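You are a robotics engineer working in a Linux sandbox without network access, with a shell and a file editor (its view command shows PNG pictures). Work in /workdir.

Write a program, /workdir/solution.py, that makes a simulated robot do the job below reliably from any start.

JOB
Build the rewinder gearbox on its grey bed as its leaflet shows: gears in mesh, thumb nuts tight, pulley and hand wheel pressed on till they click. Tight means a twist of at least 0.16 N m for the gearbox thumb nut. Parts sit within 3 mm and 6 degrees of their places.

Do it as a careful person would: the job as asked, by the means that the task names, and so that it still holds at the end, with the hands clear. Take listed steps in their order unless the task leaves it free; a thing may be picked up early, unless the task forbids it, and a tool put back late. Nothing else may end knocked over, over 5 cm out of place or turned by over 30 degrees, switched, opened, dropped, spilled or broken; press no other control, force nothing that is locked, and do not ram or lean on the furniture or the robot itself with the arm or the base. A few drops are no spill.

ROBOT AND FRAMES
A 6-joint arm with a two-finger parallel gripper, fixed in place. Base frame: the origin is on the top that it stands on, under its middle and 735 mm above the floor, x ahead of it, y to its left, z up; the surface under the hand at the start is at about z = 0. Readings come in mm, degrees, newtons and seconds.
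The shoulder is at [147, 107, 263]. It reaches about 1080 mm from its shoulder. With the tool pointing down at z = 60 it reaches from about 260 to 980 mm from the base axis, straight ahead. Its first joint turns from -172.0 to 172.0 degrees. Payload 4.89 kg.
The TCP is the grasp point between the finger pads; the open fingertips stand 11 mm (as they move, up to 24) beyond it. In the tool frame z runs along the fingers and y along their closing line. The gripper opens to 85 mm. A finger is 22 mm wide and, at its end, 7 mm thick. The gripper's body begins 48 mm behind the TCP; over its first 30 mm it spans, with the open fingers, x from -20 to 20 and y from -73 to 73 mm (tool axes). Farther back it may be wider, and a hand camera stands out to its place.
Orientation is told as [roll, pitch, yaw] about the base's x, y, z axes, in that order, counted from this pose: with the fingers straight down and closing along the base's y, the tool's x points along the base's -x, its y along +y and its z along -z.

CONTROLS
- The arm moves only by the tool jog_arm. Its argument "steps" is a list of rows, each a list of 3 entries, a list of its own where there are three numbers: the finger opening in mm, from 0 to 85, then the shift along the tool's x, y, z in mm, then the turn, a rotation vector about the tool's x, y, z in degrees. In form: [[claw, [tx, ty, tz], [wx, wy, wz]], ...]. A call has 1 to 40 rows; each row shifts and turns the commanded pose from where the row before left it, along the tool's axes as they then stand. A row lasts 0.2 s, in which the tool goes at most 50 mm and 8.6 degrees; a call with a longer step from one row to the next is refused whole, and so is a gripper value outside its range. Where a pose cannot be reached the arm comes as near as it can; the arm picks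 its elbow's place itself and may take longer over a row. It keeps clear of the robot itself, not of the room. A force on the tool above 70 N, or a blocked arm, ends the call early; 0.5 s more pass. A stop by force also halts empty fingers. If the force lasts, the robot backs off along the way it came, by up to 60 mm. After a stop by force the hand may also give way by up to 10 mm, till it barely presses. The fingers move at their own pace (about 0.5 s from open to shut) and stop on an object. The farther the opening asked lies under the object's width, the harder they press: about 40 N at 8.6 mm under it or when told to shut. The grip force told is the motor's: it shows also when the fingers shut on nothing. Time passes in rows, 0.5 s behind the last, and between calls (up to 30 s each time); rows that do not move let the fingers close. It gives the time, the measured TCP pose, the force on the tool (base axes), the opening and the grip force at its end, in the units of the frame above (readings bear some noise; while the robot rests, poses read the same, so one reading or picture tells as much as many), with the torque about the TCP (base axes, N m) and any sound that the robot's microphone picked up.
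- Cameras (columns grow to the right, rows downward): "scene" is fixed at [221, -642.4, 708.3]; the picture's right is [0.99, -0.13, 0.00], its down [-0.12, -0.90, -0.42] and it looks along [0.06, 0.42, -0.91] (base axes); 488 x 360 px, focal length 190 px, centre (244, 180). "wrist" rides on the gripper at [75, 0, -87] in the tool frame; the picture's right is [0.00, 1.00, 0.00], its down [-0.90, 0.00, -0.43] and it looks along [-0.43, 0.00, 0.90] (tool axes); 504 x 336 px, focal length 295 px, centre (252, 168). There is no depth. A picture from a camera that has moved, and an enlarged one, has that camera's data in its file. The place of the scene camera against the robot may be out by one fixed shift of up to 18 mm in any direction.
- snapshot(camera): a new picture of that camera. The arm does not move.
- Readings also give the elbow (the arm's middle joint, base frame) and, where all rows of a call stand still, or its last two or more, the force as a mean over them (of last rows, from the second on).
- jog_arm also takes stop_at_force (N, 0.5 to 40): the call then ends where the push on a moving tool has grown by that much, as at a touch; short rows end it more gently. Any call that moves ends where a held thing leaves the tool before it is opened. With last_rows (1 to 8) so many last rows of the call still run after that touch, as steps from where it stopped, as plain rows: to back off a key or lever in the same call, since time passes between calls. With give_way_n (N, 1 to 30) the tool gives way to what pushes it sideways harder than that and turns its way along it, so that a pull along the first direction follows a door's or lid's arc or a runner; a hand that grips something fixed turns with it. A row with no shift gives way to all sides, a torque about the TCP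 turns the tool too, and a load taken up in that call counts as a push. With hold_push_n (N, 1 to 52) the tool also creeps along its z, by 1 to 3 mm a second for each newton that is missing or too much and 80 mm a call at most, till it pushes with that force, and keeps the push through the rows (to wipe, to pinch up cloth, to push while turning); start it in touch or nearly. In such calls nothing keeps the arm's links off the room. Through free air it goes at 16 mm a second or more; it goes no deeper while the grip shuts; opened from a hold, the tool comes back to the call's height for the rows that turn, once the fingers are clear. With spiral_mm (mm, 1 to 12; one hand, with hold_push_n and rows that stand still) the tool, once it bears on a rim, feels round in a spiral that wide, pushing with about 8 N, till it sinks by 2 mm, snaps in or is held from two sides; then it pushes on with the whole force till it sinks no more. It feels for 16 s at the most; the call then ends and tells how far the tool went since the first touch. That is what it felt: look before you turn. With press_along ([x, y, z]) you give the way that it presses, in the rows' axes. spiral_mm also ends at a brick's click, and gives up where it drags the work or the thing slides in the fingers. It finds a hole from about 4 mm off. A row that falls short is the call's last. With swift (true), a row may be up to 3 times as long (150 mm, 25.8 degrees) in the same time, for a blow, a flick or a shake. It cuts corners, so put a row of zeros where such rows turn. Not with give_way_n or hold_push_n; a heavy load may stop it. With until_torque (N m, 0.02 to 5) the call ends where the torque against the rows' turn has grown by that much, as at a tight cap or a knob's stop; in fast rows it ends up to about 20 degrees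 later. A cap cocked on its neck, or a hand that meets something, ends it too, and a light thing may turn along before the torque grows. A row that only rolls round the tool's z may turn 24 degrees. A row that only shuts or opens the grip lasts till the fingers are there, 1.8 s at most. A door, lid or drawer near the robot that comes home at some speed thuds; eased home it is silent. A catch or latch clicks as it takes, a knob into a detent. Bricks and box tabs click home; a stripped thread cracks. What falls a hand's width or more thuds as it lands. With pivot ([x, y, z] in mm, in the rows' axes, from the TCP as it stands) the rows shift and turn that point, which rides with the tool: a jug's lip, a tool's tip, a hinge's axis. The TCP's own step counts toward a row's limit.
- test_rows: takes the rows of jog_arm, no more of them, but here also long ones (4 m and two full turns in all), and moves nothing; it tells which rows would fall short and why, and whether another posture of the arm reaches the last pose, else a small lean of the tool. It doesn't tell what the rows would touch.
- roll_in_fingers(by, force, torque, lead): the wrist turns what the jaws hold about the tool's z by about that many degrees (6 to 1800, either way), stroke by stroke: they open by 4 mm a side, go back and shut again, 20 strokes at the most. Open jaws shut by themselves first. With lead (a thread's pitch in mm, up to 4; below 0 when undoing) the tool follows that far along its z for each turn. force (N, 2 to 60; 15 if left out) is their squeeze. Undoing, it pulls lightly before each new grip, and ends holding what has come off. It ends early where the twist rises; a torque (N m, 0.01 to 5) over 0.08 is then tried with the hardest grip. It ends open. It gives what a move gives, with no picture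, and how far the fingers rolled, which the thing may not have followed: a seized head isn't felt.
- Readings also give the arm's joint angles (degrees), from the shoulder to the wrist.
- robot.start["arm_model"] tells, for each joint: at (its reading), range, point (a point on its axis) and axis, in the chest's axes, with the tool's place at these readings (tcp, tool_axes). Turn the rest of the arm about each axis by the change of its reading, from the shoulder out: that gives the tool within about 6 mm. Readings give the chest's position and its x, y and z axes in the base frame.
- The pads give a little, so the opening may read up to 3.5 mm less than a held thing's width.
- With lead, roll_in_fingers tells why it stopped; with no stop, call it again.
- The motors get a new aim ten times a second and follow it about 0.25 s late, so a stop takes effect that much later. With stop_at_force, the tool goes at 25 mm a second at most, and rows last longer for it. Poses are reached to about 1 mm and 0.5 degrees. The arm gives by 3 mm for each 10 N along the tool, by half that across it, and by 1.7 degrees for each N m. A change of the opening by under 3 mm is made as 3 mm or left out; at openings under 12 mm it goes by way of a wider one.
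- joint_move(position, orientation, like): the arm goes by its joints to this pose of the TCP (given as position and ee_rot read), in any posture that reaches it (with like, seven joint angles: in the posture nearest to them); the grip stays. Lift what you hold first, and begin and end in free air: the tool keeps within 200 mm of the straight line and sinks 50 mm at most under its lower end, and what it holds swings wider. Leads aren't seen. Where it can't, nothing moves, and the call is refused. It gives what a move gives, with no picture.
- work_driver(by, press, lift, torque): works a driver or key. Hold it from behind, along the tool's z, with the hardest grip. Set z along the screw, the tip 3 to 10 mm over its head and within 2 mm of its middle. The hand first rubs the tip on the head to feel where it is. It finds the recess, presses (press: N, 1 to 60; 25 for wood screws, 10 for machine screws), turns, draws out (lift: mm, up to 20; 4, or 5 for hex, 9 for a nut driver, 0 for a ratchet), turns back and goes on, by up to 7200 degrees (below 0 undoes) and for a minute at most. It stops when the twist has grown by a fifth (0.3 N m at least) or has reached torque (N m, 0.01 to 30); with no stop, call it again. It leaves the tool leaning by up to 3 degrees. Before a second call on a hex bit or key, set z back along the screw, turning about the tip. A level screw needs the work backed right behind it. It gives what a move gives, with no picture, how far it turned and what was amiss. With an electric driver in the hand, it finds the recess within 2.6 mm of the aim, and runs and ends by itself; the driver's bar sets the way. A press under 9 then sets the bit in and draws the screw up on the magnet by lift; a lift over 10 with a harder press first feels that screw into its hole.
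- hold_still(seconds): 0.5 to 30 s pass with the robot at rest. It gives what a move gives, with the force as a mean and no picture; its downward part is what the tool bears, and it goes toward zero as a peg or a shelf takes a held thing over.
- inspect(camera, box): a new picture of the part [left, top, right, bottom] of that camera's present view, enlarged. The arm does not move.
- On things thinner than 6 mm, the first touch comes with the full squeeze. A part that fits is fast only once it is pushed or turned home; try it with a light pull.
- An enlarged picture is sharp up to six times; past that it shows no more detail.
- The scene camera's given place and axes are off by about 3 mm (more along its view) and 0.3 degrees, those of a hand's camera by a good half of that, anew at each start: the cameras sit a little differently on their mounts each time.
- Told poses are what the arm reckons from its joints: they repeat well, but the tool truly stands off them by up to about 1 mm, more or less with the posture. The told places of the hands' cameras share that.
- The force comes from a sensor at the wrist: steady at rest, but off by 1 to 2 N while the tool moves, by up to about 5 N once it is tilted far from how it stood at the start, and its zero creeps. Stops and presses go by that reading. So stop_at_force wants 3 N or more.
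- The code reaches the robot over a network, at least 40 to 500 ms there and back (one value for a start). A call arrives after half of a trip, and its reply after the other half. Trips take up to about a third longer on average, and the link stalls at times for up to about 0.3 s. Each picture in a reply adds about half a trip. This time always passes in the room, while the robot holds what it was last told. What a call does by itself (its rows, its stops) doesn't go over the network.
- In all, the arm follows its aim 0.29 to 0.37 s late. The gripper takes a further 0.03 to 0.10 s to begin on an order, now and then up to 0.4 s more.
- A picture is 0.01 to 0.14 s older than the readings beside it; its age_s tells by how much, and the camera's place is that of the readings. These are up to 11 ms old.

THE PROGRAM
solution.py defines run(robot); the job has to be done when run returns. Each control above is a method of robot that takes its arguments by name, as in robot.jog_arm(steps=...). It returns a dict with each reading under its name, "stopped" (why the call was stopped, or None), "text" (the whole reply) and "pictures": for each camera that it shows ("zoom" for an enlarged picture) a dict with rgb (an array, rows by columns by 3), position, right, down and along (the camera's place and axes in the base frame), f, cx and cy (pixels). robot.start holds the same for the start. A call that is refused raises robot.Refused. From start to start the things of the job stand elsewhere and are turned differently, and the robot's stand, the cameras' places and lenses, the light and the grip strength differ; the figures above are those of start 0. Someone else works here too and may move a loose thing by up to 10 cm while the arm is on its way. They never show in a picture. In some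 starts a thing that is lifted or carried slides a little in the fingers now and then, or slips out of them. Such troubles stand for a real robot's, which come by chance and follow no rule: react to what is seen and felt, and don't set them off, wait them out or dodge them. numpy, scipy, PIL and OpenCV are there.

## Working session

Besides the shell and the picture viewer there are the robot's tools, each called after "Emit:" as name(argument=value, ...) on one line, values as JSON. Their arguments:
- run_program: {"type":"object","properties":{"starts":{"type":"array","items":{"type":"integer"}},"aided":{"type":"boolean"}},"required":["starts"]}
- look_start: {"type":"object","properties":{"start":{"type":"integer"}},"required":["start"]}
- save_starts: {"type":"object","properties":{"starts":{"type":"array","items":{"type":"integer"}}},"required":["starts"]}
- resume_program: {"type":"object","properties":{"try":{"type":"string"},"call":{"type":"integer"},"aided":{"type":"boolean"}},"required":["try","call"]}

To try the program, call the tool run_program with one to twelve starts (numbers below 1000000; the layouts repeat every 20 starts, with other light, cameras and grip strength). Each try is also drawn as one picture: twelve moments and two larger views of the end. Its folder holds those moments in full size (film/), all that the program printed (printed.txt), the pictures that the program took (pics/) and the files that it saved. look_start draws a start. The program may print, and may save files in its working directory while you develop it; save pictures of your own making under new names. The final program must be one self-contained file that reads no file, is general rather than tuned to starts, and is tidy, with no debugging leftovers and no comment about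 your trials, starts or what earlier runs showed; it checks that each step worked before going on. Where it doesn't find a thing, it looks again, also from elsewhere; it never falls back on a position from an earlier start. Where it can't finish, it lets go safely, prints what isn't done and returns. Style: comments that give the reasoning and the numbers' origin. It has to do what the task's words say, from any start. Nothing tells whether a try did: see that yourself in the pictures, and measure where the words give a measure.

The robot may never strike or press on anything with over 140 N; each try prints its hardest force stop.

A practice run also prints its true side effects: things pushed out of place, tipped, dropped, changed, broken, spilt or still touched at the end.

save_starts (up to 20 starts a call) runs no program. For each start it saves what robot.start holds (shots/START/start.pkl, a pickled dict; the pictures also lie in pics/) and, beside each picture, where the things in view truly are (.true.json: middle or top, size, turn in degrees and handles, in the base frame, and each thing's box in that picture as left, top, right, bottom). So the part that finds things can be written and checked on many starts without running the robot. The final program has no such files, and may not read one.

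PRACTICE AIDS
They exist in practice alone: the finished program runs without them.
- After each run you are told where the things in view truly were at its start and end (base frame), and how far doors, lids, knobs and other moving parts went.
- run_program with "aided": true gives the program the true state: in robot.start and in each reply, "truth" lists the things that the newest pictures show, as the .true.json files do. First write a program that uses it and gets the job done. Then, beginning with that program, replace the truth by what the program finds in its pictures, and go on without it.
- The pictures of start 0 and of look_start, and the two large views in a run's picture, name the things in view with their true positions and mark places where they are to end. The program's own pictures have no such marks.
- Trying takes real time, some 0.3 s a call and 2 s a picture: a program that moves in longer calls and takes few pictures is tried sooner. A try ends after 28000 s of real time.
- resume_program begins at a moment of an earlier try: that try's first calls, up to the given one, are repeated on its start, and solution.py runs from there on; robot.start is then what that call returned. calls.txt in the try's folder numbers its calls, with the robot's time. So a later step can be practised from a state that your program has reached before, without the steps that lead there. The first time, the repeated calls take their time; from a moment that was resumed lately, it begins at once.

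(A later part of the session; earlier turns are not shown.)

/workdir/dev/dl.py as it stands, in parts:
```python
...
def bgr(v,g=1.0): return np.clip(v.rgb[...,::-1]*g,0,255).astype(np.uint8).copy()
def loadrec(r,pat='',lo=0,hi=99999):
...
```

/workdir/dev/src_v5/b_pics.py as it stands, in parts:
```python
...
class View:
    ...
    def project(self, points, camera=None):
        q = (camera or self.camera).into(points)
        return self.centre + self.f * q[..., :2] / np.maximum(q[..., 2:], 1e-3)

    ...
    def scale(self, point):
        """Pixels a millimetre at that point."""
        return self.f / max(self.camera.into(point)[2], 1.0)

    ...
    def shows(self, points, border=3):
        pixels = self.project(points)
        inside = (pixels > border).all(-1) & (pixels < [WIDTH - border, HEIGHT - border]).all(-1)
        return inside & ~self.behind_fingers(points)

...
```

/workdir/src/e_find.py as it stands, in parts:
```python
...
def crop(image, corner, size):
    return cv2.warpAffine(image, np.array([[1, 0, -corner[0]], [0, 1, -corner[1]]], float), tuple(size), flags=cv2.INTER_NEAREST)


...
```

```bash
cd /workdir && cat src/h_grip.py
```

```text
# ---------------------------------------------------------------- choosing a grasp

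SPARE = 12.0        # the fingers open this much wider than a part to get round it
SQUEEZE = 10.0      # and ask for this much less to hold it, which gives their full 40 N
EASY_LEAN = 58.0    # so far the wrist can lean every way
MOST_LEAN = 80.0    # and so far along the arm, which stands up a shaft that was taken nearly from above


def slant(held):
    """The hand's lean at which a part that it holds this way is upright."""
    return math.degrees(math.atan2(held.R[0, 2], -held.R[2, 2]))


def landing(kind, held, width):
    """The hand's lean and the part's tilt for putting it down without the hand meeting the bench first: upright,
    or else so little tilted that it falls on its foot, or else at rest with the least tilt. 360 if there is none."""
    tilts = np.array([*np.arange(0, max(1, kind.topple - 9), 2), *kind.rests])
    leans = slant(held) - np.sign(slant(held)) * tilts
    ups = np.stack([np.sin(np.radians(leans)), 0 * leans, -np.cos(np.radians(leans))])
    tips = np.array([[x, 0, tip_reach(width)] for x in (-11, 11)])
    wrist = np.array([[x * (LINK_RADIUS + 10), 0, z] for x in (-1, 1) for z in (-132, -262)])
    body = np.concatenate([hand_corners(Pose(NONE), width + SPARE, 2), wrist])
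    lowest = np.minimum((tips @ ups).min(0) - 0.5, (body @ ups).min(0) - 5)
    clear = np.flatnonzero((lowest > (held.out(kind.corners) @ ups).min(0)) & (np.abs(leans) < MOST_LEAN))
    return (leans[clear[0]], tilts[clear[0]]) if len(clear) else (0.0, 360.0)


class Grasp:
    """A tool pose for gripping a part (given with its pose, as some have no top) where it is that wide."""

    def __init__(self, tool, pose, width):
        self.tool, self.pose, self.width = tool, pose, width
        self.merit = self.room = 0.0
        self.final = False          # whether the part can be fitted as it is then held
        self.landing = (0.0, 0.0)   # if not, the hand's lean and the part's tilt for putting it down
        self.way = None             # poses from the grasp up to carrying height

    def follow(self, pose):
        """Moves all of it along with the part."""
        change = pose @ self.pose.inverse()
        self.tool, self.pose, self.way = change @ self.tool, pose, [change @ k for k in self.way]


class GraspSearch:
    """Finds a grasp of one part among what stands round it."""

    def __init__(self, bench, part, height, can_stand):
        self.bench, self.part, self.height, self.can_stand = bench, part, height, can_stand
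        self.lift = height - part.points[:, 2].min()
        self.points = bench.points_near(part.place, part)
        self.clutter = bench.clutter[np.hypot(*(bench.clutter - part.place)[:, :2].T) < 300]
        self.swept = np.concatenate([part.points - dz * UP for dz in (0, 7, 15, 30, 50)])
        self.refused = []           # wrist places at which the robot would meet itself
        self.dice = np.random.default_rng(0)

    def rate(self, grasp):
        """Room at the grasp counts most, then room over it, and then keeping away from the arm's limits."""
        tool, gap, posture = grasp.tool, grasp.width + SPARE, Posture(grasp.tool)
        rooms = [self.bench.room(tool.raised(dz), gap, self.points) for dz in (0, 30, self.lift)]
        grasp.room = rooms[0]
        grasp.merit = (min(rooms[0], 8) + 0.5 * np.clip(min(rooms), -20, 10)
                       + 0.2 * np.clip(clearance(tool, gap, self.clutter), -20, 10) - abs(posture.roll) / 100
                       - 0.1 * max(0.0, INNER_REACH + 50 - posture.radius, posture.stretch - (UPPER_ARM + FOREARM - 30)))
        return grasp

    def upright_grasps(self):
        kind, pose = self.part.kind, self.part.pose
        width = kind.grips[0].width
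        for yaw in heading(pose.R[:, 0]) + np.arange(0, 360, kind.period or 10):
            grasp = Grasp(Pose(pose.p + UP * (kind.tips + tip_reach(width)), tool_axes(yaw)), pose, width)
            grasp.final = True
            yield self.rate(grasp)

    def leaning_grasp(self, pose, grip, x):
        """The grasp at a yaw and lean that has the grip's middle so far aside on the pads and back from their tips."""
        yaw, lean, aside, back = x
        kind, R, tip = self.part.kind, tool_axes(yaw, lean), tip_reach(grip.width)
        line = pose.out(np.linspace(UP * grip.low, UP * grip.high, 15))
        tool = self.off_bench(Pose(line[7] - R @ [aside, 0, tip - back], R), tip)
        grasp = self.rate(Grasp(tool, pose, grip.width))
        q = tool.into(line)
        depth = np.minimum(11 - np.abs(q[:, 0]), 18 - np.abs(tip - 18 - q[:, 2]))        # within the 22 x 36 mm pads
        hold = ramp(depth, 0, 2).mean() * (grip.high - grip.low) / grip.least
        free = min(clearance(tool, grip.width + SPARE, self.swept), clearance(tool, grip.width + 7, self.part.points))
        put_lean, tilt = grasp.landing = landing(kind, tool.inverse() @ pose, grip.width)
        grasp.final = kind is SHAFT and self.part.upright       # it is not stood on the bench without need
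        idle = tilt > max(kind.topple, tilt_of(pose) - 20)      # it would only come to lie elsewhere
        if hold < 1 or free < 1.5 or tilt > 180 or (grasp.final and tilt > 0):
            grasp.room = -math.inf
        grasp.merit += (20 * min(hold, 1) + 2 * min(hold, 2) + min(depth.max(), 4) + 3 * min(free, 1.6) + min(free, 2.5)
                        - 0.06 * abs(lean) - 0.06 * abs(put_lean) - 0.2 * max(0.0, abs(put_lean) - EASY_LEAN)
                        - 0.08 * tilt - 2 * (tilt > 0) - 8 * (tilt >= 90) - 15 * idle
                        - 20 * (grasp.room == -math.inf) - 20 * self.near_refused(tool))
        return grasp

    def leaning_grasps(self):
        """The best of random grasps, each improved by small steps. The fingers close level and across the part's axis."""
        part, kind, trials = self.part, self.part.kind, []
        poses = [part.pose]
        if kind.either_way and not part.upright:
            poses.append(part.pose @ Pose(UP * kind.height, about_y(180)))
        any_yaw = abs(part.pose.R[2, 2]) > 0.995 and not kind.period
        ahead = heading(part.pose.R[:, 0 if kind.period else 2])
        for _ in range(1500):
            pose, grip = poses[self.dice.integers(len(poses))], kind.grips[self.dice.integers(len(kind.grips))]
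            yaw = self.dice.uniform(0, 360) if any_yaw else ahead + 180 * self.dice.integers(2)
            x = np.array([yaw, self.dice.uniform(-55, 70), self.dice.normal(0, 6), self.dice.uniform(-6, 18)])
            trials.append((self.leaning_grasp(pose, grip, x).merit, pose, grip, x))
        for _, pose, grip, x in sorted(trials, key=lambda k: -k[0])[:12]:
            _, x = climb(lambda y: self.leaning_grasp(pose, grip, y).merit, x, [10 * any_yaw, 8, 4, 4], 120)
            yield self.leaning_grasp(pose, grip, x)

    def end_grasps(self):
        """A part that has rolled up against something is taken by its ends and laid elsewhere."""
        kind, pose = self.part.kind, self.part.pose
        if abs(tilt_of(pose) - 90) < 6 and kind.height < 50:
            tip, middle = tip_reach(kind.height), pose.out(UP * kind.height / 2)
            for side, lean, aside in itertools.product((-90, 90), range(-30, 41, 10), (-8, -4, 0, 4, 8)):
                R = tool_axes(heading(pose.R[:, 2]) + side, lean)
                tool = Pose(middle - R @ [aside, 0, tip - 7], R)
                grasp = self.rate(Grasp(self.off_bench(tool, tip), pose, kind.height))
                grasp.merit -= 0.1 * abs(lean) + 0.2 * abs(aside)
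                grasp.landing = (lean, 90.0)
                if tip - grasp.tool.into(middle)[2] > 2:
                    yield grasp

    def off_bench(self, tool, tip):
        lowest = tool.out([[-11, 0, tip], [11, 0, tip]])[:, 2].min()
        return tool.raised(max(0.0, self.bench.bed.p[2] + 0.7 - lowest))

    def near_refused(self, tool):
        wrist = Posture(tool).wrist
        return any(np.linalg.norm(wrist - other) < 15 for other in self.refused)

    def way_out(self, grasp, least):
        """Poses from the grasp up to carrying height that all have more than the least room: straight
        up, or else felt out step by step on the record. None if there are none."""
        bench, gap = self.bench, grasp.width + SPARE
        load = (grasp.tool.inverse() @ grasp.pose).out(self.part.kind.corners)
        way = [grasp.tool.raised(dz) for dz in np.linspace(0, self.lift, 8)]
        if all(bench.room(pose, gap, self.points) > least for pose in way):
            return way

        def merit(pose):
            room, lowest = bench.room(pose, gap, self.points, load), pose.out(load)[:, 2].min()
            if room < least or lowest < 2 or clearance(pose, gap, self.part.points) < 1.5:
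                return -math.inf
            return min(room, 14) + 0.3 * min(lowest, self.height + 5) - 0.05 * apart(pose.p, bench.bed.p)

        way = [grasp.tool]
        for count in range(30):
            size = min(1.0, 0.4 + 0.2 * count)
            way.append(max((Pose(way[-1].p + 12 * size * unit(self.dice.normal([0, 0, 0.5])),
                                 turn(self.dice.normal(0, 2 * size, 3)) @ way[-1].R) for _ in range(40)), key=merit))
            if merit(way[-1]) == -math.inf:
                return None
            if way[-1].out(load)[:, 2].min() > self.height and bench.room(way[-1], gap, self.points, load) > 10:
                return way
        return None

    def best(self):
        """Upright if that can be done. The record errs by some 4 mm on the safe side, hence the last resort."""
        leaning, ends = self.leaning_grasps, self.end_grasps
        rounds = [(self.upright_grasps, 0.5)] if self.part.upright else []
        for options, least in rounds + [(leaning, 2), (leaning, 0.5), (ends, 0.5), (leaning, -1), (ends, -3), (leaning, -5)]:
            for grasp in sorted((k for k in options() if k.room > least), key=lambda k: -k.merit)[:12]:
                if not self.near_refused(grasp.tool):
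                    grasp.way = self.way_out(grasp, least)
                    if grasp.way is None:
                        continue
                    if self.can_stand(grasp.way[::-3] + [grasp.tool]):
                        return grasp
                    self.refused.append(Posture(grasp.tool).wrist)
        raise NoWay(f"the fingers can't get round the {self.part.kind.name}")


# ---------------------------------------------------------------- picking up and setting down

class Hand(Scout):
    """Picks parts up and lets them go."""

    def viewpoint(self, part, way):
        """A pose over the way's end from which the camera looks down on the part steeply."""
        points = self.bench.points_near(part.place, part)
        for z, shift in ((200, 40), (200, 0), (160, 20)):
            pose = Pose(at_height(way[-1].p, max(z, way[-1].p[2])) - shift * at_height(way[-1].R[:, 0], 0), way[-1].R)
            if (all(self.bench.room(pose.toward(way[-1], share), 85, points) > 8 for share in (0, 0.5, 1))
                    and self.eye.blind(pose).shows(part.points, 8).mean() > 0.9):
                return pose
        return way[-1]

    def strange_near(self, view, place):
        """Whether something with a part's colour lies within 60 mm of the place that is not on record."""
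        known = hull_mask(view, [hull for part in self.bench.parts for hull in part.hulls])
        known = cv2.dilate(known, np.ones((2 * math.ceil(9 * view.scale(place)) + 1,) * 2, np.uint8))
        painted = np.max([paint(view, colour) for colour in PAINTS], 0) * self.hide_known(view).open > 0.7
        strange = cv2.erode((painted & (known == 0)).astype(np.uint8), np.ones((3, 3), np.uint8))
        return (strange * hull_mask(view, [circle(60, 0, 20) + at_height(place, 0)])).sum() > 50 * view.scale(place) ** 2

    def measure(self, part, grasp):
        """Fits a standing part in a picture from the viewpoint and in one from just outside of the grasp,
        which also tells the spacers apart. Tells whether it was there in both."""
        arm, kind = self.arm, part.kind
        kinds = SPACERS if kind in SPACERS else [kind]
        shape = kinds[-1].points[kinds[-1].points[:, 2] > kind.height - 45]
        freedom = ON_BENCH + (YAW_FREE if kind.period else [])
        far, fits = self.eye.close(part.pose.out(shape), 10), {}
        for k in kinds:
            turns = (-3, -1.5, 0, 1.5, 3) if kind.period else (0,)
            pose, score = max((slide(far, k.outline, part.pose @ Pose(NONE, about_z(a)), 13 if kind is SHAFT else 9) for a in turns), key=lambda f: f[1])
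            log('  far', k.name, pose.p, round(score, 2))
            if score > 0.3:
                fits[k] = refine([far], k.outline, pose, freedom)[0]
        if not fits:
            return False
        grasp.follow(fits.get(kind, next(iter(fits.values()))))
        outside = [k for k in grasp.way if clearance(k, 0.0, grasp.pose.out(shape)) > 12] or grasp.way[-1:]
        arm.claw = grasp.width + SPARE
        arm.move(between(arm.aim, outside[-1]) + outside[::-1])
        near, best = self.eye.close(grasp.pose.out(shape), 8), 0.3
        for k, first in fits.items():
            second, score = slide(near, k.outline, first, 3.5)
            if score > best:
                second = refine([near], k.outline, second, freedom)[0]
                best, part.kind, part.pose, part.score = score, k, meeting(far, first, near, second, k.height), 1.0
            log('  near', k.name, second.p - first.p, part.pose.p, round(score, 2))
        if best > 0.3:
            grasp.follow(part.pose)
        return best > 0.3

    def grip(self, part, grasp):
        """Goes in round the part along the way, shuts the fingers and takes it out. Tells whether they got it."""
        arm, way, width = self.arm, grasp.way, grasp.width
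        here = int(np.argmin([np.linalg.norm(k.p - arm.aim.p) for k in way]))
        arm.go(way[here])
        if hand_corners(grasp.tool, width)[:, 2].min() < part.points[:, 2].min() + 1.2:
            # The bench is felt, as the pictures give its height only to a millimetre.
            arm.feel(grasp.tool.raised(-4), 5, way[:here][::-1])
            arm.go(arm.aim.raised(tip_reach(width) - tip_reach(width + SPARE) + 0.3))
        else:
            arm.feel(grasp.tool, 7, way[1:here][::-1])
        if np.linalg.norm(arm.pose.p - grasp.tool.p) < 4:
            arm.set_claw(max(0.0, width - SQUEEZE))
            if abs(arm.gap - width) < 3.0:
                self.part, self.held, self.width = part, arm.pose.inverse() @ grasp.pose, width
                if grasp.final:
                    self.note_hold()
            else:
                arm.set_claw(width + SPARE)
        arm.move([k for k in way if k.p[2] > arm.aim.p[2] + 2] or way[-1:])
        return self.part is not None

    def hold_picture(self):
        kind = self.part.kind
        return self.eye.close((self.arm.pose @ self.held).out(kind.points[np.abs(kind.points[:, 0]) < 60]), 10)

    def see_hold(self, view, lifts, way, spreads):
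        """The held part's pose in the tool's axes by the picture, or None. It is searched from each of the lifts,
        4 mm along the way, then fitted within the spreads: mm upward and level between the pads, degrees of turn in them."""
        tool, kind = view.tool, self.part.kind
        outline, y = FREE_SHAFT if kind is SHAFT else kind.outline, tool.R[:, 1]
        expected = tool @ self.held @ self.bias
        found, score = max((slide(view, outline, expected.raised(lift), 4, np.array([way, y])) for lift in lifts),
                           key=lambda k: k[1] - 0.003 * np.linalg.norm(k[0].p - expected.p))
        freedom = [(spreads[0] * UP, NONE), (spreads[1] * np.cross(y, UP), NONE), (0.5 * y, NONE), (NONE, spreads[2] * y)]
        found, _ = refine([view], outline, found, freedom, (5, 4, 3, 2, 2))
        log('  seehold', round(score, 2), round(_, 2), round(slide(view, outline, found, 0.3)[1], 2))
        return tool.inverse() @ found if slide(view, outline, found, 0.3)[1] > 0.3 else None

    def note_hold(self):
        """The pads centre a part and square it up. What the picture then makes of its pose is the fit's own error."""
        axis, y = self.held.R[:, 2], self.arm.pose.R[:, 1]
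        self.held = Pose(self.held.p * [1, 0, 1], turn(np.degrees(np.cross(axis, unit(axis * [1, 0, 1])))) @ self.held.R)
        self.bias = Pose(NONE)
        seen = self.see_hold(self.hold_picture(), [0], np.cross(y, UP), (2, 2, 1))
        if seen is not None and np.linalg.norm(seen.p - self.held.p) < 2.5:
            self.bias = self.held.inverse() @ seen

    def check_hold(self, felt):
        """A part may have slid in the fingers, most likely up or down, unless its height was just felt.
        Two pictures, 14 mm over each other, keep the edges of the background out of the fit.
        Tells whether the part is seen, and no higher than lets it reach its seat before the fingertips touch."""
        arm, first = self.arm, self.hold_picture()
        arm.go(arm.aim.raised(-14))
        view, y = self.hold_picture(), arm.pose.R[:, 1]
        if arm.gap < self.width - 4.5:
            raise Slipped("it is no longer in the fingers")
        view.twin = first
        if felt:
            seen = self.see_hold(view, [0], np.cross(y, UP), (0.5, 3, 3))
        else:
            seen = self.see_hold(view, range(-18, 7, 6), UP, (3, 1.5, 2))
        if seen is None:
            return False
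        self.robot.note('hold', self.part.kind.name, self.held, self.bias)
        before, self.held = self.held, seen @ self.bias.inverse()
        log('  hold', self.held.p - before.p, turn_of(self.held.R @ before.R.T)[1].round(1), 'bias', self.bias.p)
        return (self.held.p - before.p) @ arm.pose.R[2] < 3

    def let_go(self):
        part, self.part = self.part, None
        part.pose = self.arm.pose @ self.held
        self.arm.set_claw(self.width + SPARE)
        return part

    def free_spots(self, wanted):
        """Bare spots of the bench that the hand reaches upright: near ones first, with the room wanted round them,
        and best at a middling reach, where the hand can lean every way."""
        bench = self.bench
        spots = bench.cells[::2, ::2][bench.bare[::2, ::2]]
        taken = np.concatenate([bench.points(self.part), bench.cells[~bench.bare]])
        free = cKDTree(taken[:, :2]).query(spots[:, :2])[0] - self.part.kind.radius
        reach = np.hypot(*(spots - SHOULDER)[:, :2].T)
        cost = np.hypot(*(spots - self.part.place)[:, :2].T) + 10 * np.maximum(wanted - free, 0) + np.maximum(np.abs(reach - 600), 150)
        return spots[[i for i in np.argsort(cost) if free[i] > 32 and 360 < reach[i] < 870]]

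    def set_down(self, lean, tilt, wanted=35.0):
        """Puts the held part on a free spot with the hand at that lean, to take it anew from there."""
        bench, arm, kind = self.bench, self.arm, self.part.kind
        log('  LAND', kind.name, 'slant', round(slant(self.held)), 'lean', round(lean), 'tilt', tilt)
        for spot in self.free_spots(wanted + (0 if tilt == 0 else 20 if tilt < 90 else 55)):
            points = np.concatenate([bench.points_near(spot, self.part), bench.clutter])
            upright = Pose(at_height(spot, 30), tool_axes(heading(spot - SHOULDER)))
            # Leaning across the arm's direction leaves the wrist most room, now and for the next grasp.
            for yaw in heading(spot - SHOULDER) + np.array([90, -90, 60, -60, 120, -120, 30, -30, 150, -150, 0, 180]):
                R = tool_axes(yaw, lean)
                goal = Pose(spot - at_height(R @ self.held.out(kind.centre), (self.load @ R[2]).min()), R)
                poses = [self.above(goal), goal.raised(50), goal]
                if (bench.room(goal.raised(-20 if lean == 0 else 0), self.width + SPARE, points) > 1
                        and min(bench.room(pose, self.width + SPARE, points) for pose in (upright, *poses[:2], goal.raised(8))) > 8
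                        and self.can_stand(poses)):
                    try:
                        self.travel(goal.raised(25))
                    except NoWay:
                        continue
                    arm.feel(goal.raised(-6), 5)
                    part = self.let_go()
                    part.studied = False
                    if tilt == 0:
                        part.pose = Pose(at_height(part.pose.p, bench.bed.p[2]), about_z(heading(part.pose.R[:, 0])))
                    else:
                        self.find_fallen(part, spot, 110)
                    return
        raise NoWay(f"there is no free spot to put the {kind.name} on")

    def find_fallen(self, part, place, radius):
        self.bench.parts.remove(part)
        self.fallen.add(part.kind)
        self.look_round(place, part.kind, radius)

    def candidates(self, kind):
        """The parts on record that may be of this kind, the likeliest first."""
        def doubts(part):
            return sum(colour == part.kind.colour and apart(place, part.place) < 12 for colour, place in self.misses)

        parts = [k for k in self.bench.parts if not k.fitted and doubts(k) < 2
                 and (k.kind is kind or kind in SPACERS and k.kind in SPACERS and k.score < 1)]
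        return sorted(parts, key=lambda k: 0.3 * doubts(k) + 0.015 * abs(k.kind.height - kind.height) - k.score + 0.3 * (k.score < SURE_MATCH))

    def take(self, part, kind):
        """One attempt at a part on record. Tells whether the hand then holds that kind, ready to be fitted."""
        place, recorded = part.place, part.kind
        if not part.studied and (not part.upright or recorded in self.fallen and recorded is not SHAFT):
            self.robot.tag = kind.name + ' study'
            if not self.study(part):
                raise Missing()
        grasp = GraspSearch(self.bench, part, self.carrying_height(), self.can_stand).best()
        look = self.viewpoint(part, grasp.way) if part.upright else grasp.way[-1]
        log('PICK', kind.name, place, 'tilt', round(tilt_of(part.pose)), 'lean', round(math.degrees(math.asin(grasp.tool.R[2, 0]))), 'yaw', round(heading(-grasp.tool.R[:, 0])), 'n', len(grasp.way), 'room', round(grasp.room, 1), 'w', grasp.width)
        self.robot.tag = kind.name + ' look'
        self.rise(grasp.width + SPARE if look is grasp.way[-1] else 85.0)
        self.travel(look)
        if part.upright:
            if self.looked_at is None or apart(self.looked_at, place) > 100:
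                if self.strange_near(self.eye.wide(), place):
                    log('STRANGE')
                    self.look_round(place, kind)
                    return False
            if not self.measure(part, grasp):
                raise Missing()
            if part.kind is not recorded or part.kind is not kind:
                return False
        if not self.grip(part, grasp):
            log('NO GRIP')
            self.fallen.add(kind)
            raise Missing()
        if not grasp.final:
            self.set_down(*grasp.landing)
        elif kind is SHAFT:     # its hole in the rack is empty now
            self.misses.append((kind.colour, place))
        return grasp.final

    def make_room(self, part):
        """Moves the nearest standing part aside that may be in the hand's way. Tells whether there was one."""
        others = [k for k in self.bench.parts if k is not part and not k.fitted and k.upright and k.kind not in (SHAFT, RACK)]
        for other in sorted(others, key=lambda k: cdist(k.points, part.points).min()):
            if cdist(other.points, part.points).min() < 60:
                with contextlib.suppress(Missing, NoWay):
                    if self.take(other, other.kind):
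                        self.set_down(0.0, 0.0, 80.0)
                    return True
                if self.part is not None:
                    raise NoWay(f"there is no free spot for the {other.kind.name}")
        return False

    def drag(self, part):
        """Presses the shut fingertips on a fallen part that they can't get round, and draws it 60 mm
        toward where it has most room. Tells whether the hand could get at it."""
        bench, arm, dice = self.bench, self.arm, np.random.default_rng(0)
        points, tops = bench.points_near(part.place, part), part.points[part.points[:, 2] > part.points[:, 2].max() - 1.5]
        around, options = cKDTree(points[:, :2]), []
        shift = max((60 * along(angle) for angle in range(0, 360, 15)),
                    key=lambda k: sum(np.minimum(around.query((part.points + t * k)[:, :2])[0], 25).mean() for t in (0.2, 0.5, 1)))
        for top, yaw, lean in zip(dice.choice(tops, 400), dice.uniform(0, 360, 400), dice.uniform(-30, 45, 400)):
            R = tool_axes(yaw, lean)
            touch = Pose(top - R @ [-11 * np.sign(lean), 0, tip_reach(0)], R)
            poses = [self.above(touch), touch.raised(50), touch.raised(20), touch, touch.shifted(shift / 2), touch.shifted(shift)]
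            room = min(bench.room(pose, 0.0, points) for pose in poses)
            if room > 0:
                options.append((min(room, 8) - 0.05 * abs(lean) - 0.1 * apart(top, part.place), poses))
        for _, poses in sorted(options, key=lambda k: -k[0])[:8]:
            if self.can_stand(poses):
                log('DRAG', part.kind.name, part.place, shift, round(_, 1))
                self.rise(0.0)
                self.travel(poses[2])
                if arm.feel(poses[3].raised(-8), 5):
                    arm.follow([arm.aim.raised(-2)])        # the arm gives by 2 mm for 7 N
                    arm.feel(arm.aim.shifted(shift), 15)
                self.find_fallen(part, part.place, 170)
                return True
        return False

    def pick(self, kind):
        """Finds a loose part of that kind and takes it; where it isn't as recorded, looks again."""
        surveys, moved, self.looked_at = 0, 0, None
        for _ in range(25):
            if not self.candidates(kind):
                if surveys == 3:
                    break
                surveys += 1
                self.misses.clear()
                self.survey(kind)
                continue
            part = self.candidates(kind)[0]
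            miss = (kind.colour, part.place)
            try:
                if self.take(part, kind):
                    return
            except Missing:
                log('MISSING')
                self.misses.append(miss)
                self.bench.parts = [k for k in self.bench.parts if k.fitted or not k.overlaps(part)]
                self.look_round(miss[1], kind)
            except NoWay:
                log('NOWAY')
                if self.part is not None:
                    raise
                moved += 1
                if moved > 5 or not (self.make_room(part) or part.studied and self.drag(part)):
                    self.misses += [miss, miss]
        raise Unfinished(f"no {kind.name} could be found and picked up")
```

```bash
cd /workdir && cat src/i_job.py src/j_run.py; cat /tmp/t2.py; cat /tmp/t3.py; cat dev/dl.py
```

```text
# ---------------------------------------------------------------- the job

SHAFT_FOOT, SHAFT_TOP = 6.0, 78.0
COVER_FOOT = BED_TOP + PILLAR.height
NUT_FOOT = COVER_FOOT + COVER.height
HUB_TOP, WHEEL_FOOT = 92.0, 81.0
BOSS = 14.0             # how high the middle of a nut, the pulley or the hand wheel is over its foot
HOVER = 36.0            # the hold is checked from here; a part can hang 22 mm lower and still be held
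NUT_TWIST = 0.24        # half as much again as the 0.16 N m that count as tight
NUT_LEAD = 1.0          # the studs are M6


class Step:
    """A part and where it goes: along the bed, the height of what it has to get over, and of its seat.
    It is lowered till `rest` mm are left to screw or press it down."""

    def __init__(self, kind, u, entry, seat, rest=0.0):
        self.kind, self.u, self.entry, self.seat, self.rest = kind, u, entry, seat, rest


# The leaflet's order. Each gear stands on its spacer.
STEPS = ([Step(SHAFT, u, BED_TOP, SHAFT_FOOT) for u in HOLES]
         + [Step(spacer, u, SHAFT_TOP, BED_TOP) for u, spacer in zip(HOLES, SPACERS)]
         + [Step(gear, u, SHAFT_TOP, BED_TOP + spacer.height) for u, gear, spacer in zip(HOLES, GEARS, SPACERS)]
         + [Step(PILLAR, u, STUD_TOP, BED_TOP) for u in STUDS]
         + [Step(COVER, 0.0, HUB_TOP, COVER_FOOT)]
         + [Step(NUT, u, STUD_TOP, NUT_FOOT, 7.0) for u in STUDS]
         + [Step(PULLEY, HOLES[0], HUB_TOP, WHEEL_FOOT, 1.5), Step(HAND_WHEEL, HOLES[3], HUB_TOP, WHEEL_FOOT, 1.5)])


class Job(Hand):
    """Builds the gearbox step by step."""

    def __init__(self, robot):
        super().__init__(robot)
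        self.todo = list(STEPS)

    def seat(self, step):
        return self.bench.bed @ Pose([step.u, 0, step.seat])

    def over(self, step, z, yaw):
        """The tool's pose that has the held part upright over its seat, with its foot at that height."""
        R = tool_axes(yaw, slant(self.held))
        return Pose(self.bench.bed.out([step.u, 0, z]) - R @ self.held.p, R)

    def plan_yaw(self, step):
        """The hand's yaw with most room at the part's seat, also for twisting it a little."""
        bench, gap = self.bench, self.width + SPARE
        points, options = bench.points_near(bench.bed.p, self.part), []
        for yaw in heading(bench.bed.R[:, 0]) + np.arange(0, 360, step.kind.period or 15):
            poses = [self.over(step, step.seat + dz, yaw + twist) for dz, twist in ((70, 0), (30, 0), (0, -6), (0, 6))]
            room = min(bench.room(pose, gap, points) for pose in poses)
            if room > -2:
                options.append((min(room, 10) - abs(Posture(poses[0]).roll) / 200, yaw, poses))
        for _, yaw, poses in sorted(options, key=lambda k: -k[0]):
            log('PUT', step.kind.name, step.u, round(_, 1), round(yaw), 'slant', round(slant(self.held)))
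            if self.can_stand(poses):
                return yaw
        raise NoWay(f"the hand has no room to fit the {step.kind.name}")

    def foot(self):
        """Where the held part's foot is, in the bed's frame."""
        return self.bench.bed.into((self.arm.pose @ self.held).p)

    def reckon_foot(self, foot):
        """Corrects the hold by what a touch has shown."""
        self.held = self.held.shifted(self.arm.pose.R.T @ self.bench.bed.R @ (foot - self.foot()))

    def lower(self, step, yaw):
        """Threads the held part on, with a little more force each time it is held up. Tells whether it got down."""
        arm, depth, twist = self.arm, step.seat + step.rest, 0.0
        for attempt, next_twist in enumerate((5, -5, 9, -9, 2.5, -2.5, 7)):
            arm.feel(self.over(step, depth - 4, yaw + twist), min(7 + 3 * attempt, 16))
            z = self.foot()[2]
            log('  foot', self.foot() - [step.u, 0, depth], 'F', self.bench.bed.R.T @ arm.force)
            if z < depth + 2.0:
                return True
            if z > step.entry - 5:
                # It stands on the rim. Feeling round would twist a shaft out of the fingers.
                if attempt > 1 or z > step.entry + 2 or step.kind is SHAFT:
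                    return False
                arm.jog(arm.still(3), hold_push_n=8, spiral_mm=4, press_along=(arm.pose.R.T @ -UP).tolist())
                if self.foot()[2] < z - 1.5:
                    self.reckon_foot([step.u, 0, self.foot()[2]])
            elif step.kind in GEARS:        # it stands on its neighbour's teeth, which are 15 degrees apart
                twist = next_twist
                arm.go(self.over(step, z + 2.5, yaw + twist))
            elif attempt > 2:
                return False
        return False

    def put_on(self, step):
        """Fetches the part and lowers it to its place; the fingers still hold it then."""
        arm, felt = self.arm, False
        self.pick(step.kind)
        yaw = self.plan_yaw(step)
        self.travel(self.over(step, step.entry + HOVER, yaw))
        self.robot.tag = step.kind.name + ' over'
        for aside in (0, 0, 1.8, -1.8, 3.5, -3.5):      # the pads fix it one way; the other way it is tried farther out
            if not self.check_hold(felt) and step.kind is not SHAFT:       # a shaft is better tried than put down
                raise Trouble(f"the {step.kind.name} has shifted in the fingers")
            self.reckon_foot(self.foot() + aside * along(yaw) @ self.bench.bed.R)
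            arm.go(self.over(step, step.entry + 5, yaw))
            if self.lower(step, yaw):
                return
            u, v, z = self.foot()
            felt = z > step.entry - 5
            if z > step.entry + 1.5:
                self.reckon_foot([u, v, step.entry])
            arm.go(arm.aim.raised(step.entry + HOVER - self.foot()[2]))
        raise Trouble(f"the {step.kind.name} does not go on")

    def in_place(self, step):
        """Looks whether the part is on its seat: by its colour, or by its edges if it is as grey as the bed.
        If it doesn't show, the hand turns to look from two more sides."""
        part = Part(step.kind, self.seat(step))
        self.rise()
        self.robot.tag = step.kind.name + ' check'
        swing = Posture(Pose(part.place, DOWN)).swing
        for yaw in (None, swing - 60, swing + 60):
            if yaw is not None:
                self.travel(looking_at(part.place, tool_axes(yaw), 170))
            view = self.eye.close(part.points, 8)
            view.open = open_pixels(view)
            log('  seen', round(slide(view, step.kind.outline, part.pose, 2)[1], 2), round(colour_share(view, part, step.kind.colour), 2), truth_of(self, step.kind, part.pose))
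            if step.kind.colour in ("steel", "white"):
                if slide(view, step.kind.outline, part.pose, 2)[1] > 0.36:
                    return True
            elif colour_share(view, part, step.kind.colour) > 0.4:
                return True
        return False

    def press(self, step, forces):
        """Presses the shut fingertips on the middle of a fitted part, with each force in turn till it clicks.
        Returns how far over its seat it then is."""
        arm = self.arm
        top = self.seat(step).raised(BOSS + tip_reach(0)).p
        self.rise(0.0)
        self.travel(Pose(top + 16 * UP, tool_axes(heading(-arm.aim.R[:, 0]))))
        for force in forces:
            if force > 40:      # more than a move can stop at
                arm.jog(arm.still(10), hold_push_n=force)
            else:
                arm.feel(Pose(top - 16 * UP, arm.aim.R), force)
            log('  PRESS', force, round(arm.pose.p[2] - top[2], 1), arm.heard, arm.force)
            if "snap" in " ".join(arm.heard):
                break
        over = arm.pose.p[2] - top[2]
        self.rise()
        return over

    def tighten(self):
        """Rolls the held nut down till the twist rises; its six turns take three calls. Tells whether it did."""
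        arm = self.arm
        for _ in range(5):
            reply = arm.take(self.robot.roll_in_fingers(by=1800, force=15, torque=NUT_TWIST, lead=NUT_LEAD))
            arm.claw = arm.gap
            log('  ROLL', reply['stopped'], reply.get('fingers rolled'))
            if reply["stopped"]:
                return "torque asked for" in reply["stopped"]
        return False

    def make_fast(self, step, tight):
        """A nut has to be both tight and down on the cover; a wheel has to click."""
        arm, width = self.arm, step.kind.grips[0].width
        if step.kind is NUT:
            for _ in range(3):
                over = self.press(step, [5])
                if tight and over < 3:
                    return
                arm.set_claw(width + SPARE)
                arm.go(Pose(self.seat(step).raised(over + NUT.tips + tip_reach(width)).p, arm.aim.R))
                tight = self.tighten()
            raise Unfinished("a thumb nut is on its stud but not tight")
        if step.kind in (PULLEY, HAND_WHEEL):
            if self.press(step, [12, 24, 34, 40, 52]) > 3 or "snap" not in " ".join(arm.heard):
                raise Unfinished(f"the {step.kind.name} is on its hub but did not click")

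    def fit(self, step):
        """One try at a step. Tells whether the part then is in its place; raises if it is there but not fast."""
        kind, tight, slipped = step.kind, False, False
        self.arm.heard.clear()
        try:
            self.put_on(step)
            tight = kind is NUT and self.tighten()
            part = self.let_go()
        except Slipped:
            part, self.part, slipped = self.part, None, True
            log('SLIP', kind.name, self.arm.pose.p)
            self.robot.tag = 'slip'
        place = self.arm.pose.p
        if part is None:
            return False
        # A wide part that has dropped may cover its seat without being on it, and is fitted anew.
        if apart(place, self.seat(step).p) > 60 or slipped and kind.radius > 15 or not self.in_place(step):
            self.find_fallen(part, place, 250)
            log('  AFTER', truth_of(self, kind, None), [(k.kind.name, k.place.round(), round(tilt_of(k.pose)), round(k.score, 2)) for k in self.candidates(kind)])
            return False
        part.pose, part.fitted = self.seat(step), True
        self.make_fast(step, tight)
        return True

    def free_hand(self):
        """Puts down what the hand still holds, and lifts the hand over all parts."""
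        arm = self.arm
        if self.part is not None:
            self.fallen.add(self.part.kind)
            try:
                self.set_down(*landing(self.part.kind, self.held, self.width))
            except Trouble:
                if self.part is not None:
                    arm.feel(arm.aim.raised(-arm.aim.p[2]), 4)
                    self.let_go()
        self.rise(85.0)

    def build(self):
        self.find_everything()
        log('BED', self.bench.bed.p, heading(self.bench.bed.R[:, 0]), [(k.kind.name[:5], round(k.score, 2)) for k in self.bench.parts])
        while self.todo:
            step = self.todo[0]
            for tries_left in range(4, -1, -1):
                try:
                    if self.fit(step):
                        break
                except Trouble as trouble:
                    log('TROUBLE', repr(trouble))
                    if not tries_left:
                        raise
                    self.free_hand()
                    self.survey(step.kind)
            else:
                raise Trouble(f"the {step.kind.name} was lost again and again")
            self.todo.pop(0)

    def withdraw(self):
        """Leaves the hand open and empty, high over the bench on the near side of the bed."""
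        if self.bench is not None:
            self.free_hand()
            spot = at_height(self.bench.bed.out([0, -100, 0]), 280)
            self.travel(Pose(spot, tool_axes(Posture(Pose(spot, DOWN)).swing)))


def run(robot):
    job = Job(robot)
    try:
        job.build()
    except (Trouble, Unfinished, robot.Refused) as trouble:
        print(f"Stopped: {trouble}.")
        print("Not done: " + ", ".join(step.kind.name for step in job.todo) + ".")
    else:
        print("The gearbox is built.")
    try:
        job.withdraw()
    except (Trouble, robot.Refused) as trouble:
        print(f"The hand could not draw back all the way: {trouble}.")
import sys; sys.path.insert(0,'/workdir/dev')
from gb import *
import plan
for run,s,n,lo,hi,pl in (('032_start2',2,1,180,200,[406,-211,0]),('032_start11',11,0,93,112,[567,-106,0]),('032_start11',11,2,314,335,[657,-258,0]),('032_start3',3,3,513,530,[493,-182,0]),('032_start19',19,0,92,110,[400,181,0]),('032_start19',19,1,181,200,[572,212,0]),('032_start3',3,0,91,112,[554,-241,0])):
    j,_=setup(run,s,n,0,0); d=loadrec(run,'slip',lo,hi); j.eye=d['eye']; j.fallen={SHAFT}; t=time.time()
    j.take_stock(d['views'],lambda p: apart(p,pl)<250,SHAFT)
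    T={(tuple(t['centre']),t['tilt']) for v in d['views'] for t in v.truth if t['name']=='steel shaft' and t['centre'][2]!=40}
    print(run,[(k.place.round().tolist(),round(tilt_of(k.pose)),round(float(k.score),2)) for k in j.bench.parts if k.kind is SHAFT and not k.fitted and not k.in_rack],'T',T,round(time.time()-t),flush=True)
import sys; sys.path.insert(0,'/workdir/dev')
from gb import *
for run,s,n,lo,hi,kind,p in CASES:
    j,V=setup(run,s,n,lo,hi); B=j.bench; V=[j.show_gearbox(v,kind) for v in V[:6]]
    c=lump(V,kind,level_grid(B.bed,150,50,2.5)+np.arange(7,120,2.5)[:,None,None,None]*UP,B.ridge_hides); o=''
    if c is not None: sc,pose=any_pose([v for v in V if not B.ridge_hides(v,c)],kind,c); o=(round(float(sc),2),pose.out(kind.centre),round(tilt_of(pose)))
    print(run,kind.name,p,c,o,flush=True)
import glob,pickle,sys,numpy as np,cv2
from mont import mont
np.set_printoptions(precision=2,suppress=True,linewidth=170)
src=''.join(open(f).read() for f in sorted(glob.glob('/workdir/src/[a-y]_*.py')))
exec(compile(src,'src','exec'),globals())
class FEye(Eye):
    def __init__(s): s.mount=MOUNT; s.lens=dict(f=294.8,cx=252.,cy=168.); s.wood=None
def mkview(eye,l):
    p=l['pic']; R=Rotation.from_matrix(np.stack([p['right'],p['down'],p['along']],1)).as_matrix()@MOUNT.R.T
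    return View(eye,p,Pose(l['pos'],R),l['gap'])
def load(r): return pickle.load(open(f'/workdir/runs/{r}/log.pkl','rb'))
def bgr(v,g=1.0): return np.clip(v.rgb[...,::-1]*g,0,255).astype(np.uint8).copy()
def loadrec(r,pat='',lo=0,hi=99999):
    import re
    d=pickle.load(open(glob.glob(f'/workdir/runs/{r}')[0]+'/log.pkl','rb'))
    eye=FEye()
    if 'mount' in d: eye.mount=Pose(*d['mount'])
    eye.wood=d.get('wood'); d['eye']=eye
    if 'bed' in d: d['bed']=Pose(*d['bed'])
    vs=[]
    for l in d['pics']:
        if l['cam']=='scene' or not re.search(pat,l['tag']) or not lo<=l['n']<=hi: continue
        l['pic']['rgb']=cv2.imdecode(l['pic']['rgb'],1); v=mkview(eye,l); v.tag=l['tag']; v.n=l['n']; v.truth=l['truth']; vs.append(v)
    eye.lens={k:d['pics'][0]['pic'][k] for k in ('f','cx','cy')}
    d['views']=vs
    return d
def draw(im,v,outline,pose,col=(0,255,255)):
    _,px,_=outline.edges(pose,v)
    for x,y in px:
        if 0<=x<504 and 0<=y<336: im[int(y),int(x)]=col
    return im
def surv(s): return loadrec(f'01[23]_start{s}')
def alltruth(d):
    T=[]
    for tr in [d['truth0']]+[l['truth'] for l in d['pics']]:
        for t in tr or []:
            if not any(k['name']==t['name'] and apart(k['centre'],t['centre'])<4 for k in T): T.append(t)
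    return T
JOB=('gear','shaft','pillar','cover','nut','pulley','hand wheel')
def isjob(t): return any(k in t['name'] for k in JOB) and 'leaflet' not in t['name']

NAMES = {'steel shaft': SHAFT, 'short gear spacer': SPACERS[0], 'medium gear spacer': SPACERS[1], 'long gear spacer': SPACERS[2], 'extra long gear spacer': SPACERS[3],
         'purple gear wheel': PURPLE, 'green gear wheel': GREEN, 'yellow gear wheel': YELLOW, 'orange gear wheel': ORANGE, 'cover pillar': PILLAR, 'gearbox cover': COVER,
         'gearbox thumb nut': NUT, 'belt pulley': PULLEY, 'hand wheel': HAND_WHEEL,'shaft rack':RACK}
import json
def fulltruth(s,d):
    T=alltruth(d)
    for f in glob.glob(f'/workdir/shots/{s}/**/*.true.json',recursive=True):
        j=json.load(open(f)); j=j if isinstance(j,list) else j.get('things',j)
        for t in j:
            if not any(k['name']==t['name'] and apart(k['centre'],t['centre'])<4 for k in T): T.append(t)
    return T
```

```bash
cd /workdir && cp -r src dev/src_v6 && cat dev/gb.py && sed -i 's/^import plan$/import plan, dl; dl.log=lambda *a:None/' /tmp/t2.py && timeout 550 python /tmp/t2.py
```

```text
import sys,time; sys.path.insert(0,'/workdir/dev')
from plan import *
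def setup(run,s,nfit,lo,hi):
    j=mkjob(s); d=loadrec(run,'gearbox',lo,hi); j.eye=d['eye']; B=j.bench; B.bed=d['bed']
    B.hulls[:2]=[B.bed.out(k.corners) for k in BED_SOLIDS[:2]]
    for st in STEPS[:nfit]:
        c=j.candidates(st.kind)[0]; c.fitted=True; c.pose=B.bed@Pose([st.u,0,st.seat])
    return j,d['views']
CASES=[('032_start11',11,2,335,370,SHAFT,[654,-256,44]),('032_start4',4,4,205,230,SPACERS[0],[511,-325,10]),('032_start3',3,1,255,281,SHAFT,[463,-227,6]),('032_start14',14,17,890,918,PULLEY,[602,-252,86]),
       ('032_start14',14,15,730,757,NUT,None),('032_start10',10,14,590,614,COVER,None),('032_start6',6,5,370,394,SPACERS[1],None)]
if __name__=='__main__':
    ims=[]
    for run,s,n,lo,hi,kind,p in CASES[:2]:
        j,V=setup(run,s,n,lo,hi); row=[]
        for v in V[:9]:
            j.show_gearbox(v,kind); x,y=v.project(np.array(p,float)); r=int(55*v.scale(p)); cs=((int(x)-r,int(y)-r),(2*r,2*r))
            m=np.dstack([paint(v,kind.colour)*v.open*255]*2+[np.maximum(paint(v,kind.colour)*255,(1-v.open)*120)]).astype(np.uint8)
            row.append(np.vstack([cv2.resize(crop(k,*cs),(135,135)) for k in (bgr(v,1.25),m)]))
        ims.append(np.hstack(row+[row[0]*0]*(9-len(row))))
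    cv2.imwrite('view/a.png',np.vstack(ims))
032_start2 [([477.0, -332.0, 58.0], 0, 0.49), ([555.0, -384.0, 58.0], 0, 0.5), ([406.0, -211.0, 36.0], 0, 0.59), ([435.0, -224.0, 36.0], 0, 0.53), ([627.0, -278.0, 36.0], 0, 0.42), ([629.0, -280.0, 36.0], 0, 0.42), ([633.0, -278.0, 36.0], 0, 0.42), ([495.0, -103.0, 36.0], 0, 0.46), ([589.0, -186.0, 36.0], 0, 0.47), ([513.0, -87.0, 36.0], 0, 0.45), ([515.0, -86.0, 36.0], 0, 0.45), ([516.0, -87.0, 36.0], 0, 0.45), ([516.0, -84.0, 36.0], 0, 0.45), ([518.0, -86.0, 36.0], 0, 0.45), ([518.0, -83.0, 36.0], 0, 0.47), ([519.0, -84.0, 36.0], 0, 0.48), ([519.0, -82.0, 36.0], 0, 0.47), ([520.0, -83.0, 36.0], 0, 0.48), ([520.0, -80.0, 36.0], 0, 0.48), ([546.0, -58.0, 36.0], 0, 0.44), ([547.0, -59.0, 36.0], 0, 0.46), ([549.0, -58.0, 36.0], 0, 0.44), ([561.0, -65.0, 36.0], 0, 0.43), ([561.0, -62.0, 36.0], 0, 0.42)] T {((435.0, -224.0, 36.0), 0), ((485.0, -336.0, 42.0), 0), ((406.0, -211.0, 36.0), 0)} 4
032_start11 [([330.0, -110.0, 36.0], 0, 0.61), ([566.0, -109.0, 36.0], 0, 0.65), ([714.0, -192.0, 36.0], 0, 0.48), ([757.0, -88.0, 36.0], 0, 0.43), ([679.0, -1.0, 36.0], 0, 0.43), ([736.0, -41.0, 36.0], 0, 0.56), ([645.0, 66.0, 36.0], 0, 0.51), ([648.0, 69.0, 36.0], 0, 0.51), ([649.0, 68.0, 36.0], 0, 0.5), ([651.0, 69.0, 36.0], 0, 0.51), ([651.0, 72.0, 36.0], 0, 0.5), ([652.0, 71.0, 36.0], 0, 0.5), ([654.0, 72.0, 36.0], 0, 0.5), ([665.0, 83.0, 36.0], 0, 0.51), ([666.0, 85.0, 36.0], 0, 0.52)] T {((567.0, -106.0, 36.0), 0)} 2
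032_start11 [] T set() 0
032_start3 [([489.0, -181.0, 35.0], 0, 0.61), ([492.0, -181.0, 35.0], 0, 0.63), ([567.0, -163.0, 35.0], 0, 0.53), ([673.0, -172.0, 35.0], 0, 0.52), ([659.0, -152.0, 35.0], 0, 0.45), ([539.0, 6.0, 35.0], 0, 0.45), ([541.0, 4.0, 35.0], 0, 0.45), ([543.0, 10.0, 35.0], 0, 0.46)] T {((555.0, -266.0, 42.0), 180), ((493.0, -182.0, 36.0), 0), ((581.0, -291.0, 42.0), 0), ((606.0, -317.0, 42.0), 0)} 3
032_start19 [([399.0, 178.0, 35.0], 0, 0.45), ([513.0, 275.0, 35.0], 0, 0.67), ([495.0, 377.0, 35.0], 0, 0.44), ([495.0, 379.0, 35.0], 0, 0.49), ([497.0, 379.0, 35.0], 0, 0.49), ([491.0, 407.0, 35.0], 0, 0.51), ([382.0, 428.0, 35.0], 0, 0.42)] T {((400.0, 181.0, 36.0), 0)} 4
032_start19 [] T set() 0
032_start3 [] T set() 0
```

```bash
cd /workdir && cat > /tmp/t4.py <<'E'
import sys; sys.path.insert(0,'/workdir/dev')
from gb import *
import plan, dl; dl.log=lambda *a:None
rows=[]
for run,s,n,lo,hi,pl in (('032_start2',2,1,180,200,[406,-211,0]),('032_start2',2,1,180,200,[435,-224,0]),('032_start11',11,0,93,112,[567,-106,0]),('032_start3',3,3,513,530,[493,-182,0]),('032_start19',19,0,92,110,[400,181,0])):
    d=loadrec(run,'slip',lo,hi); row=[]
    p=np.array(pl,float)+[0,0,36]
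    for v in d['views']:
        if v.shows(p,20):
            x,y=v.project(p); r=int(45*v.scale(p)); 
            row.append(cv2.resize(crop(bgr(v,1.2),(int(x)-r,int(y)-r),(2*r,2*r)),(170,170),interpolation=cv2.INTER_CUBIC))
    print(run,len(d['views']),len(row),[round(v.scale(p),2) for v in d['views']])
    rows.append(np.hstack((row+[row[0]*0]*7)[:7]))
cv2.imwrite('view/a.png',np.vstack(rows))
E
python /tmp/t4.py
```

```text
032_start2 5 5 [np.float64(0.77), np.float64(0.77), np.float64(0.75), np.float64(0.78), np.float64(0.75)]
032_start2 5 5 [np.float64(0.76), np.float64(0.76), np.float64(0.75), np.float64(0.78), np.float64(0.75)]
032_start11 4 4 [np.float64(0.77), np.float64(0.77), np.float64(0.77), np.float64(0.76)]
032_start3 5 5 [np.float64(0.78), np.float64(0.77), np.float64(0.78), np.float64(0.76), np.float64(0.78)]
032_start19 5 5 [np.float64(0.78), np.float64(0.78), np.float64(0.77), np.float64(0.78), np.float64(0.77)]
```

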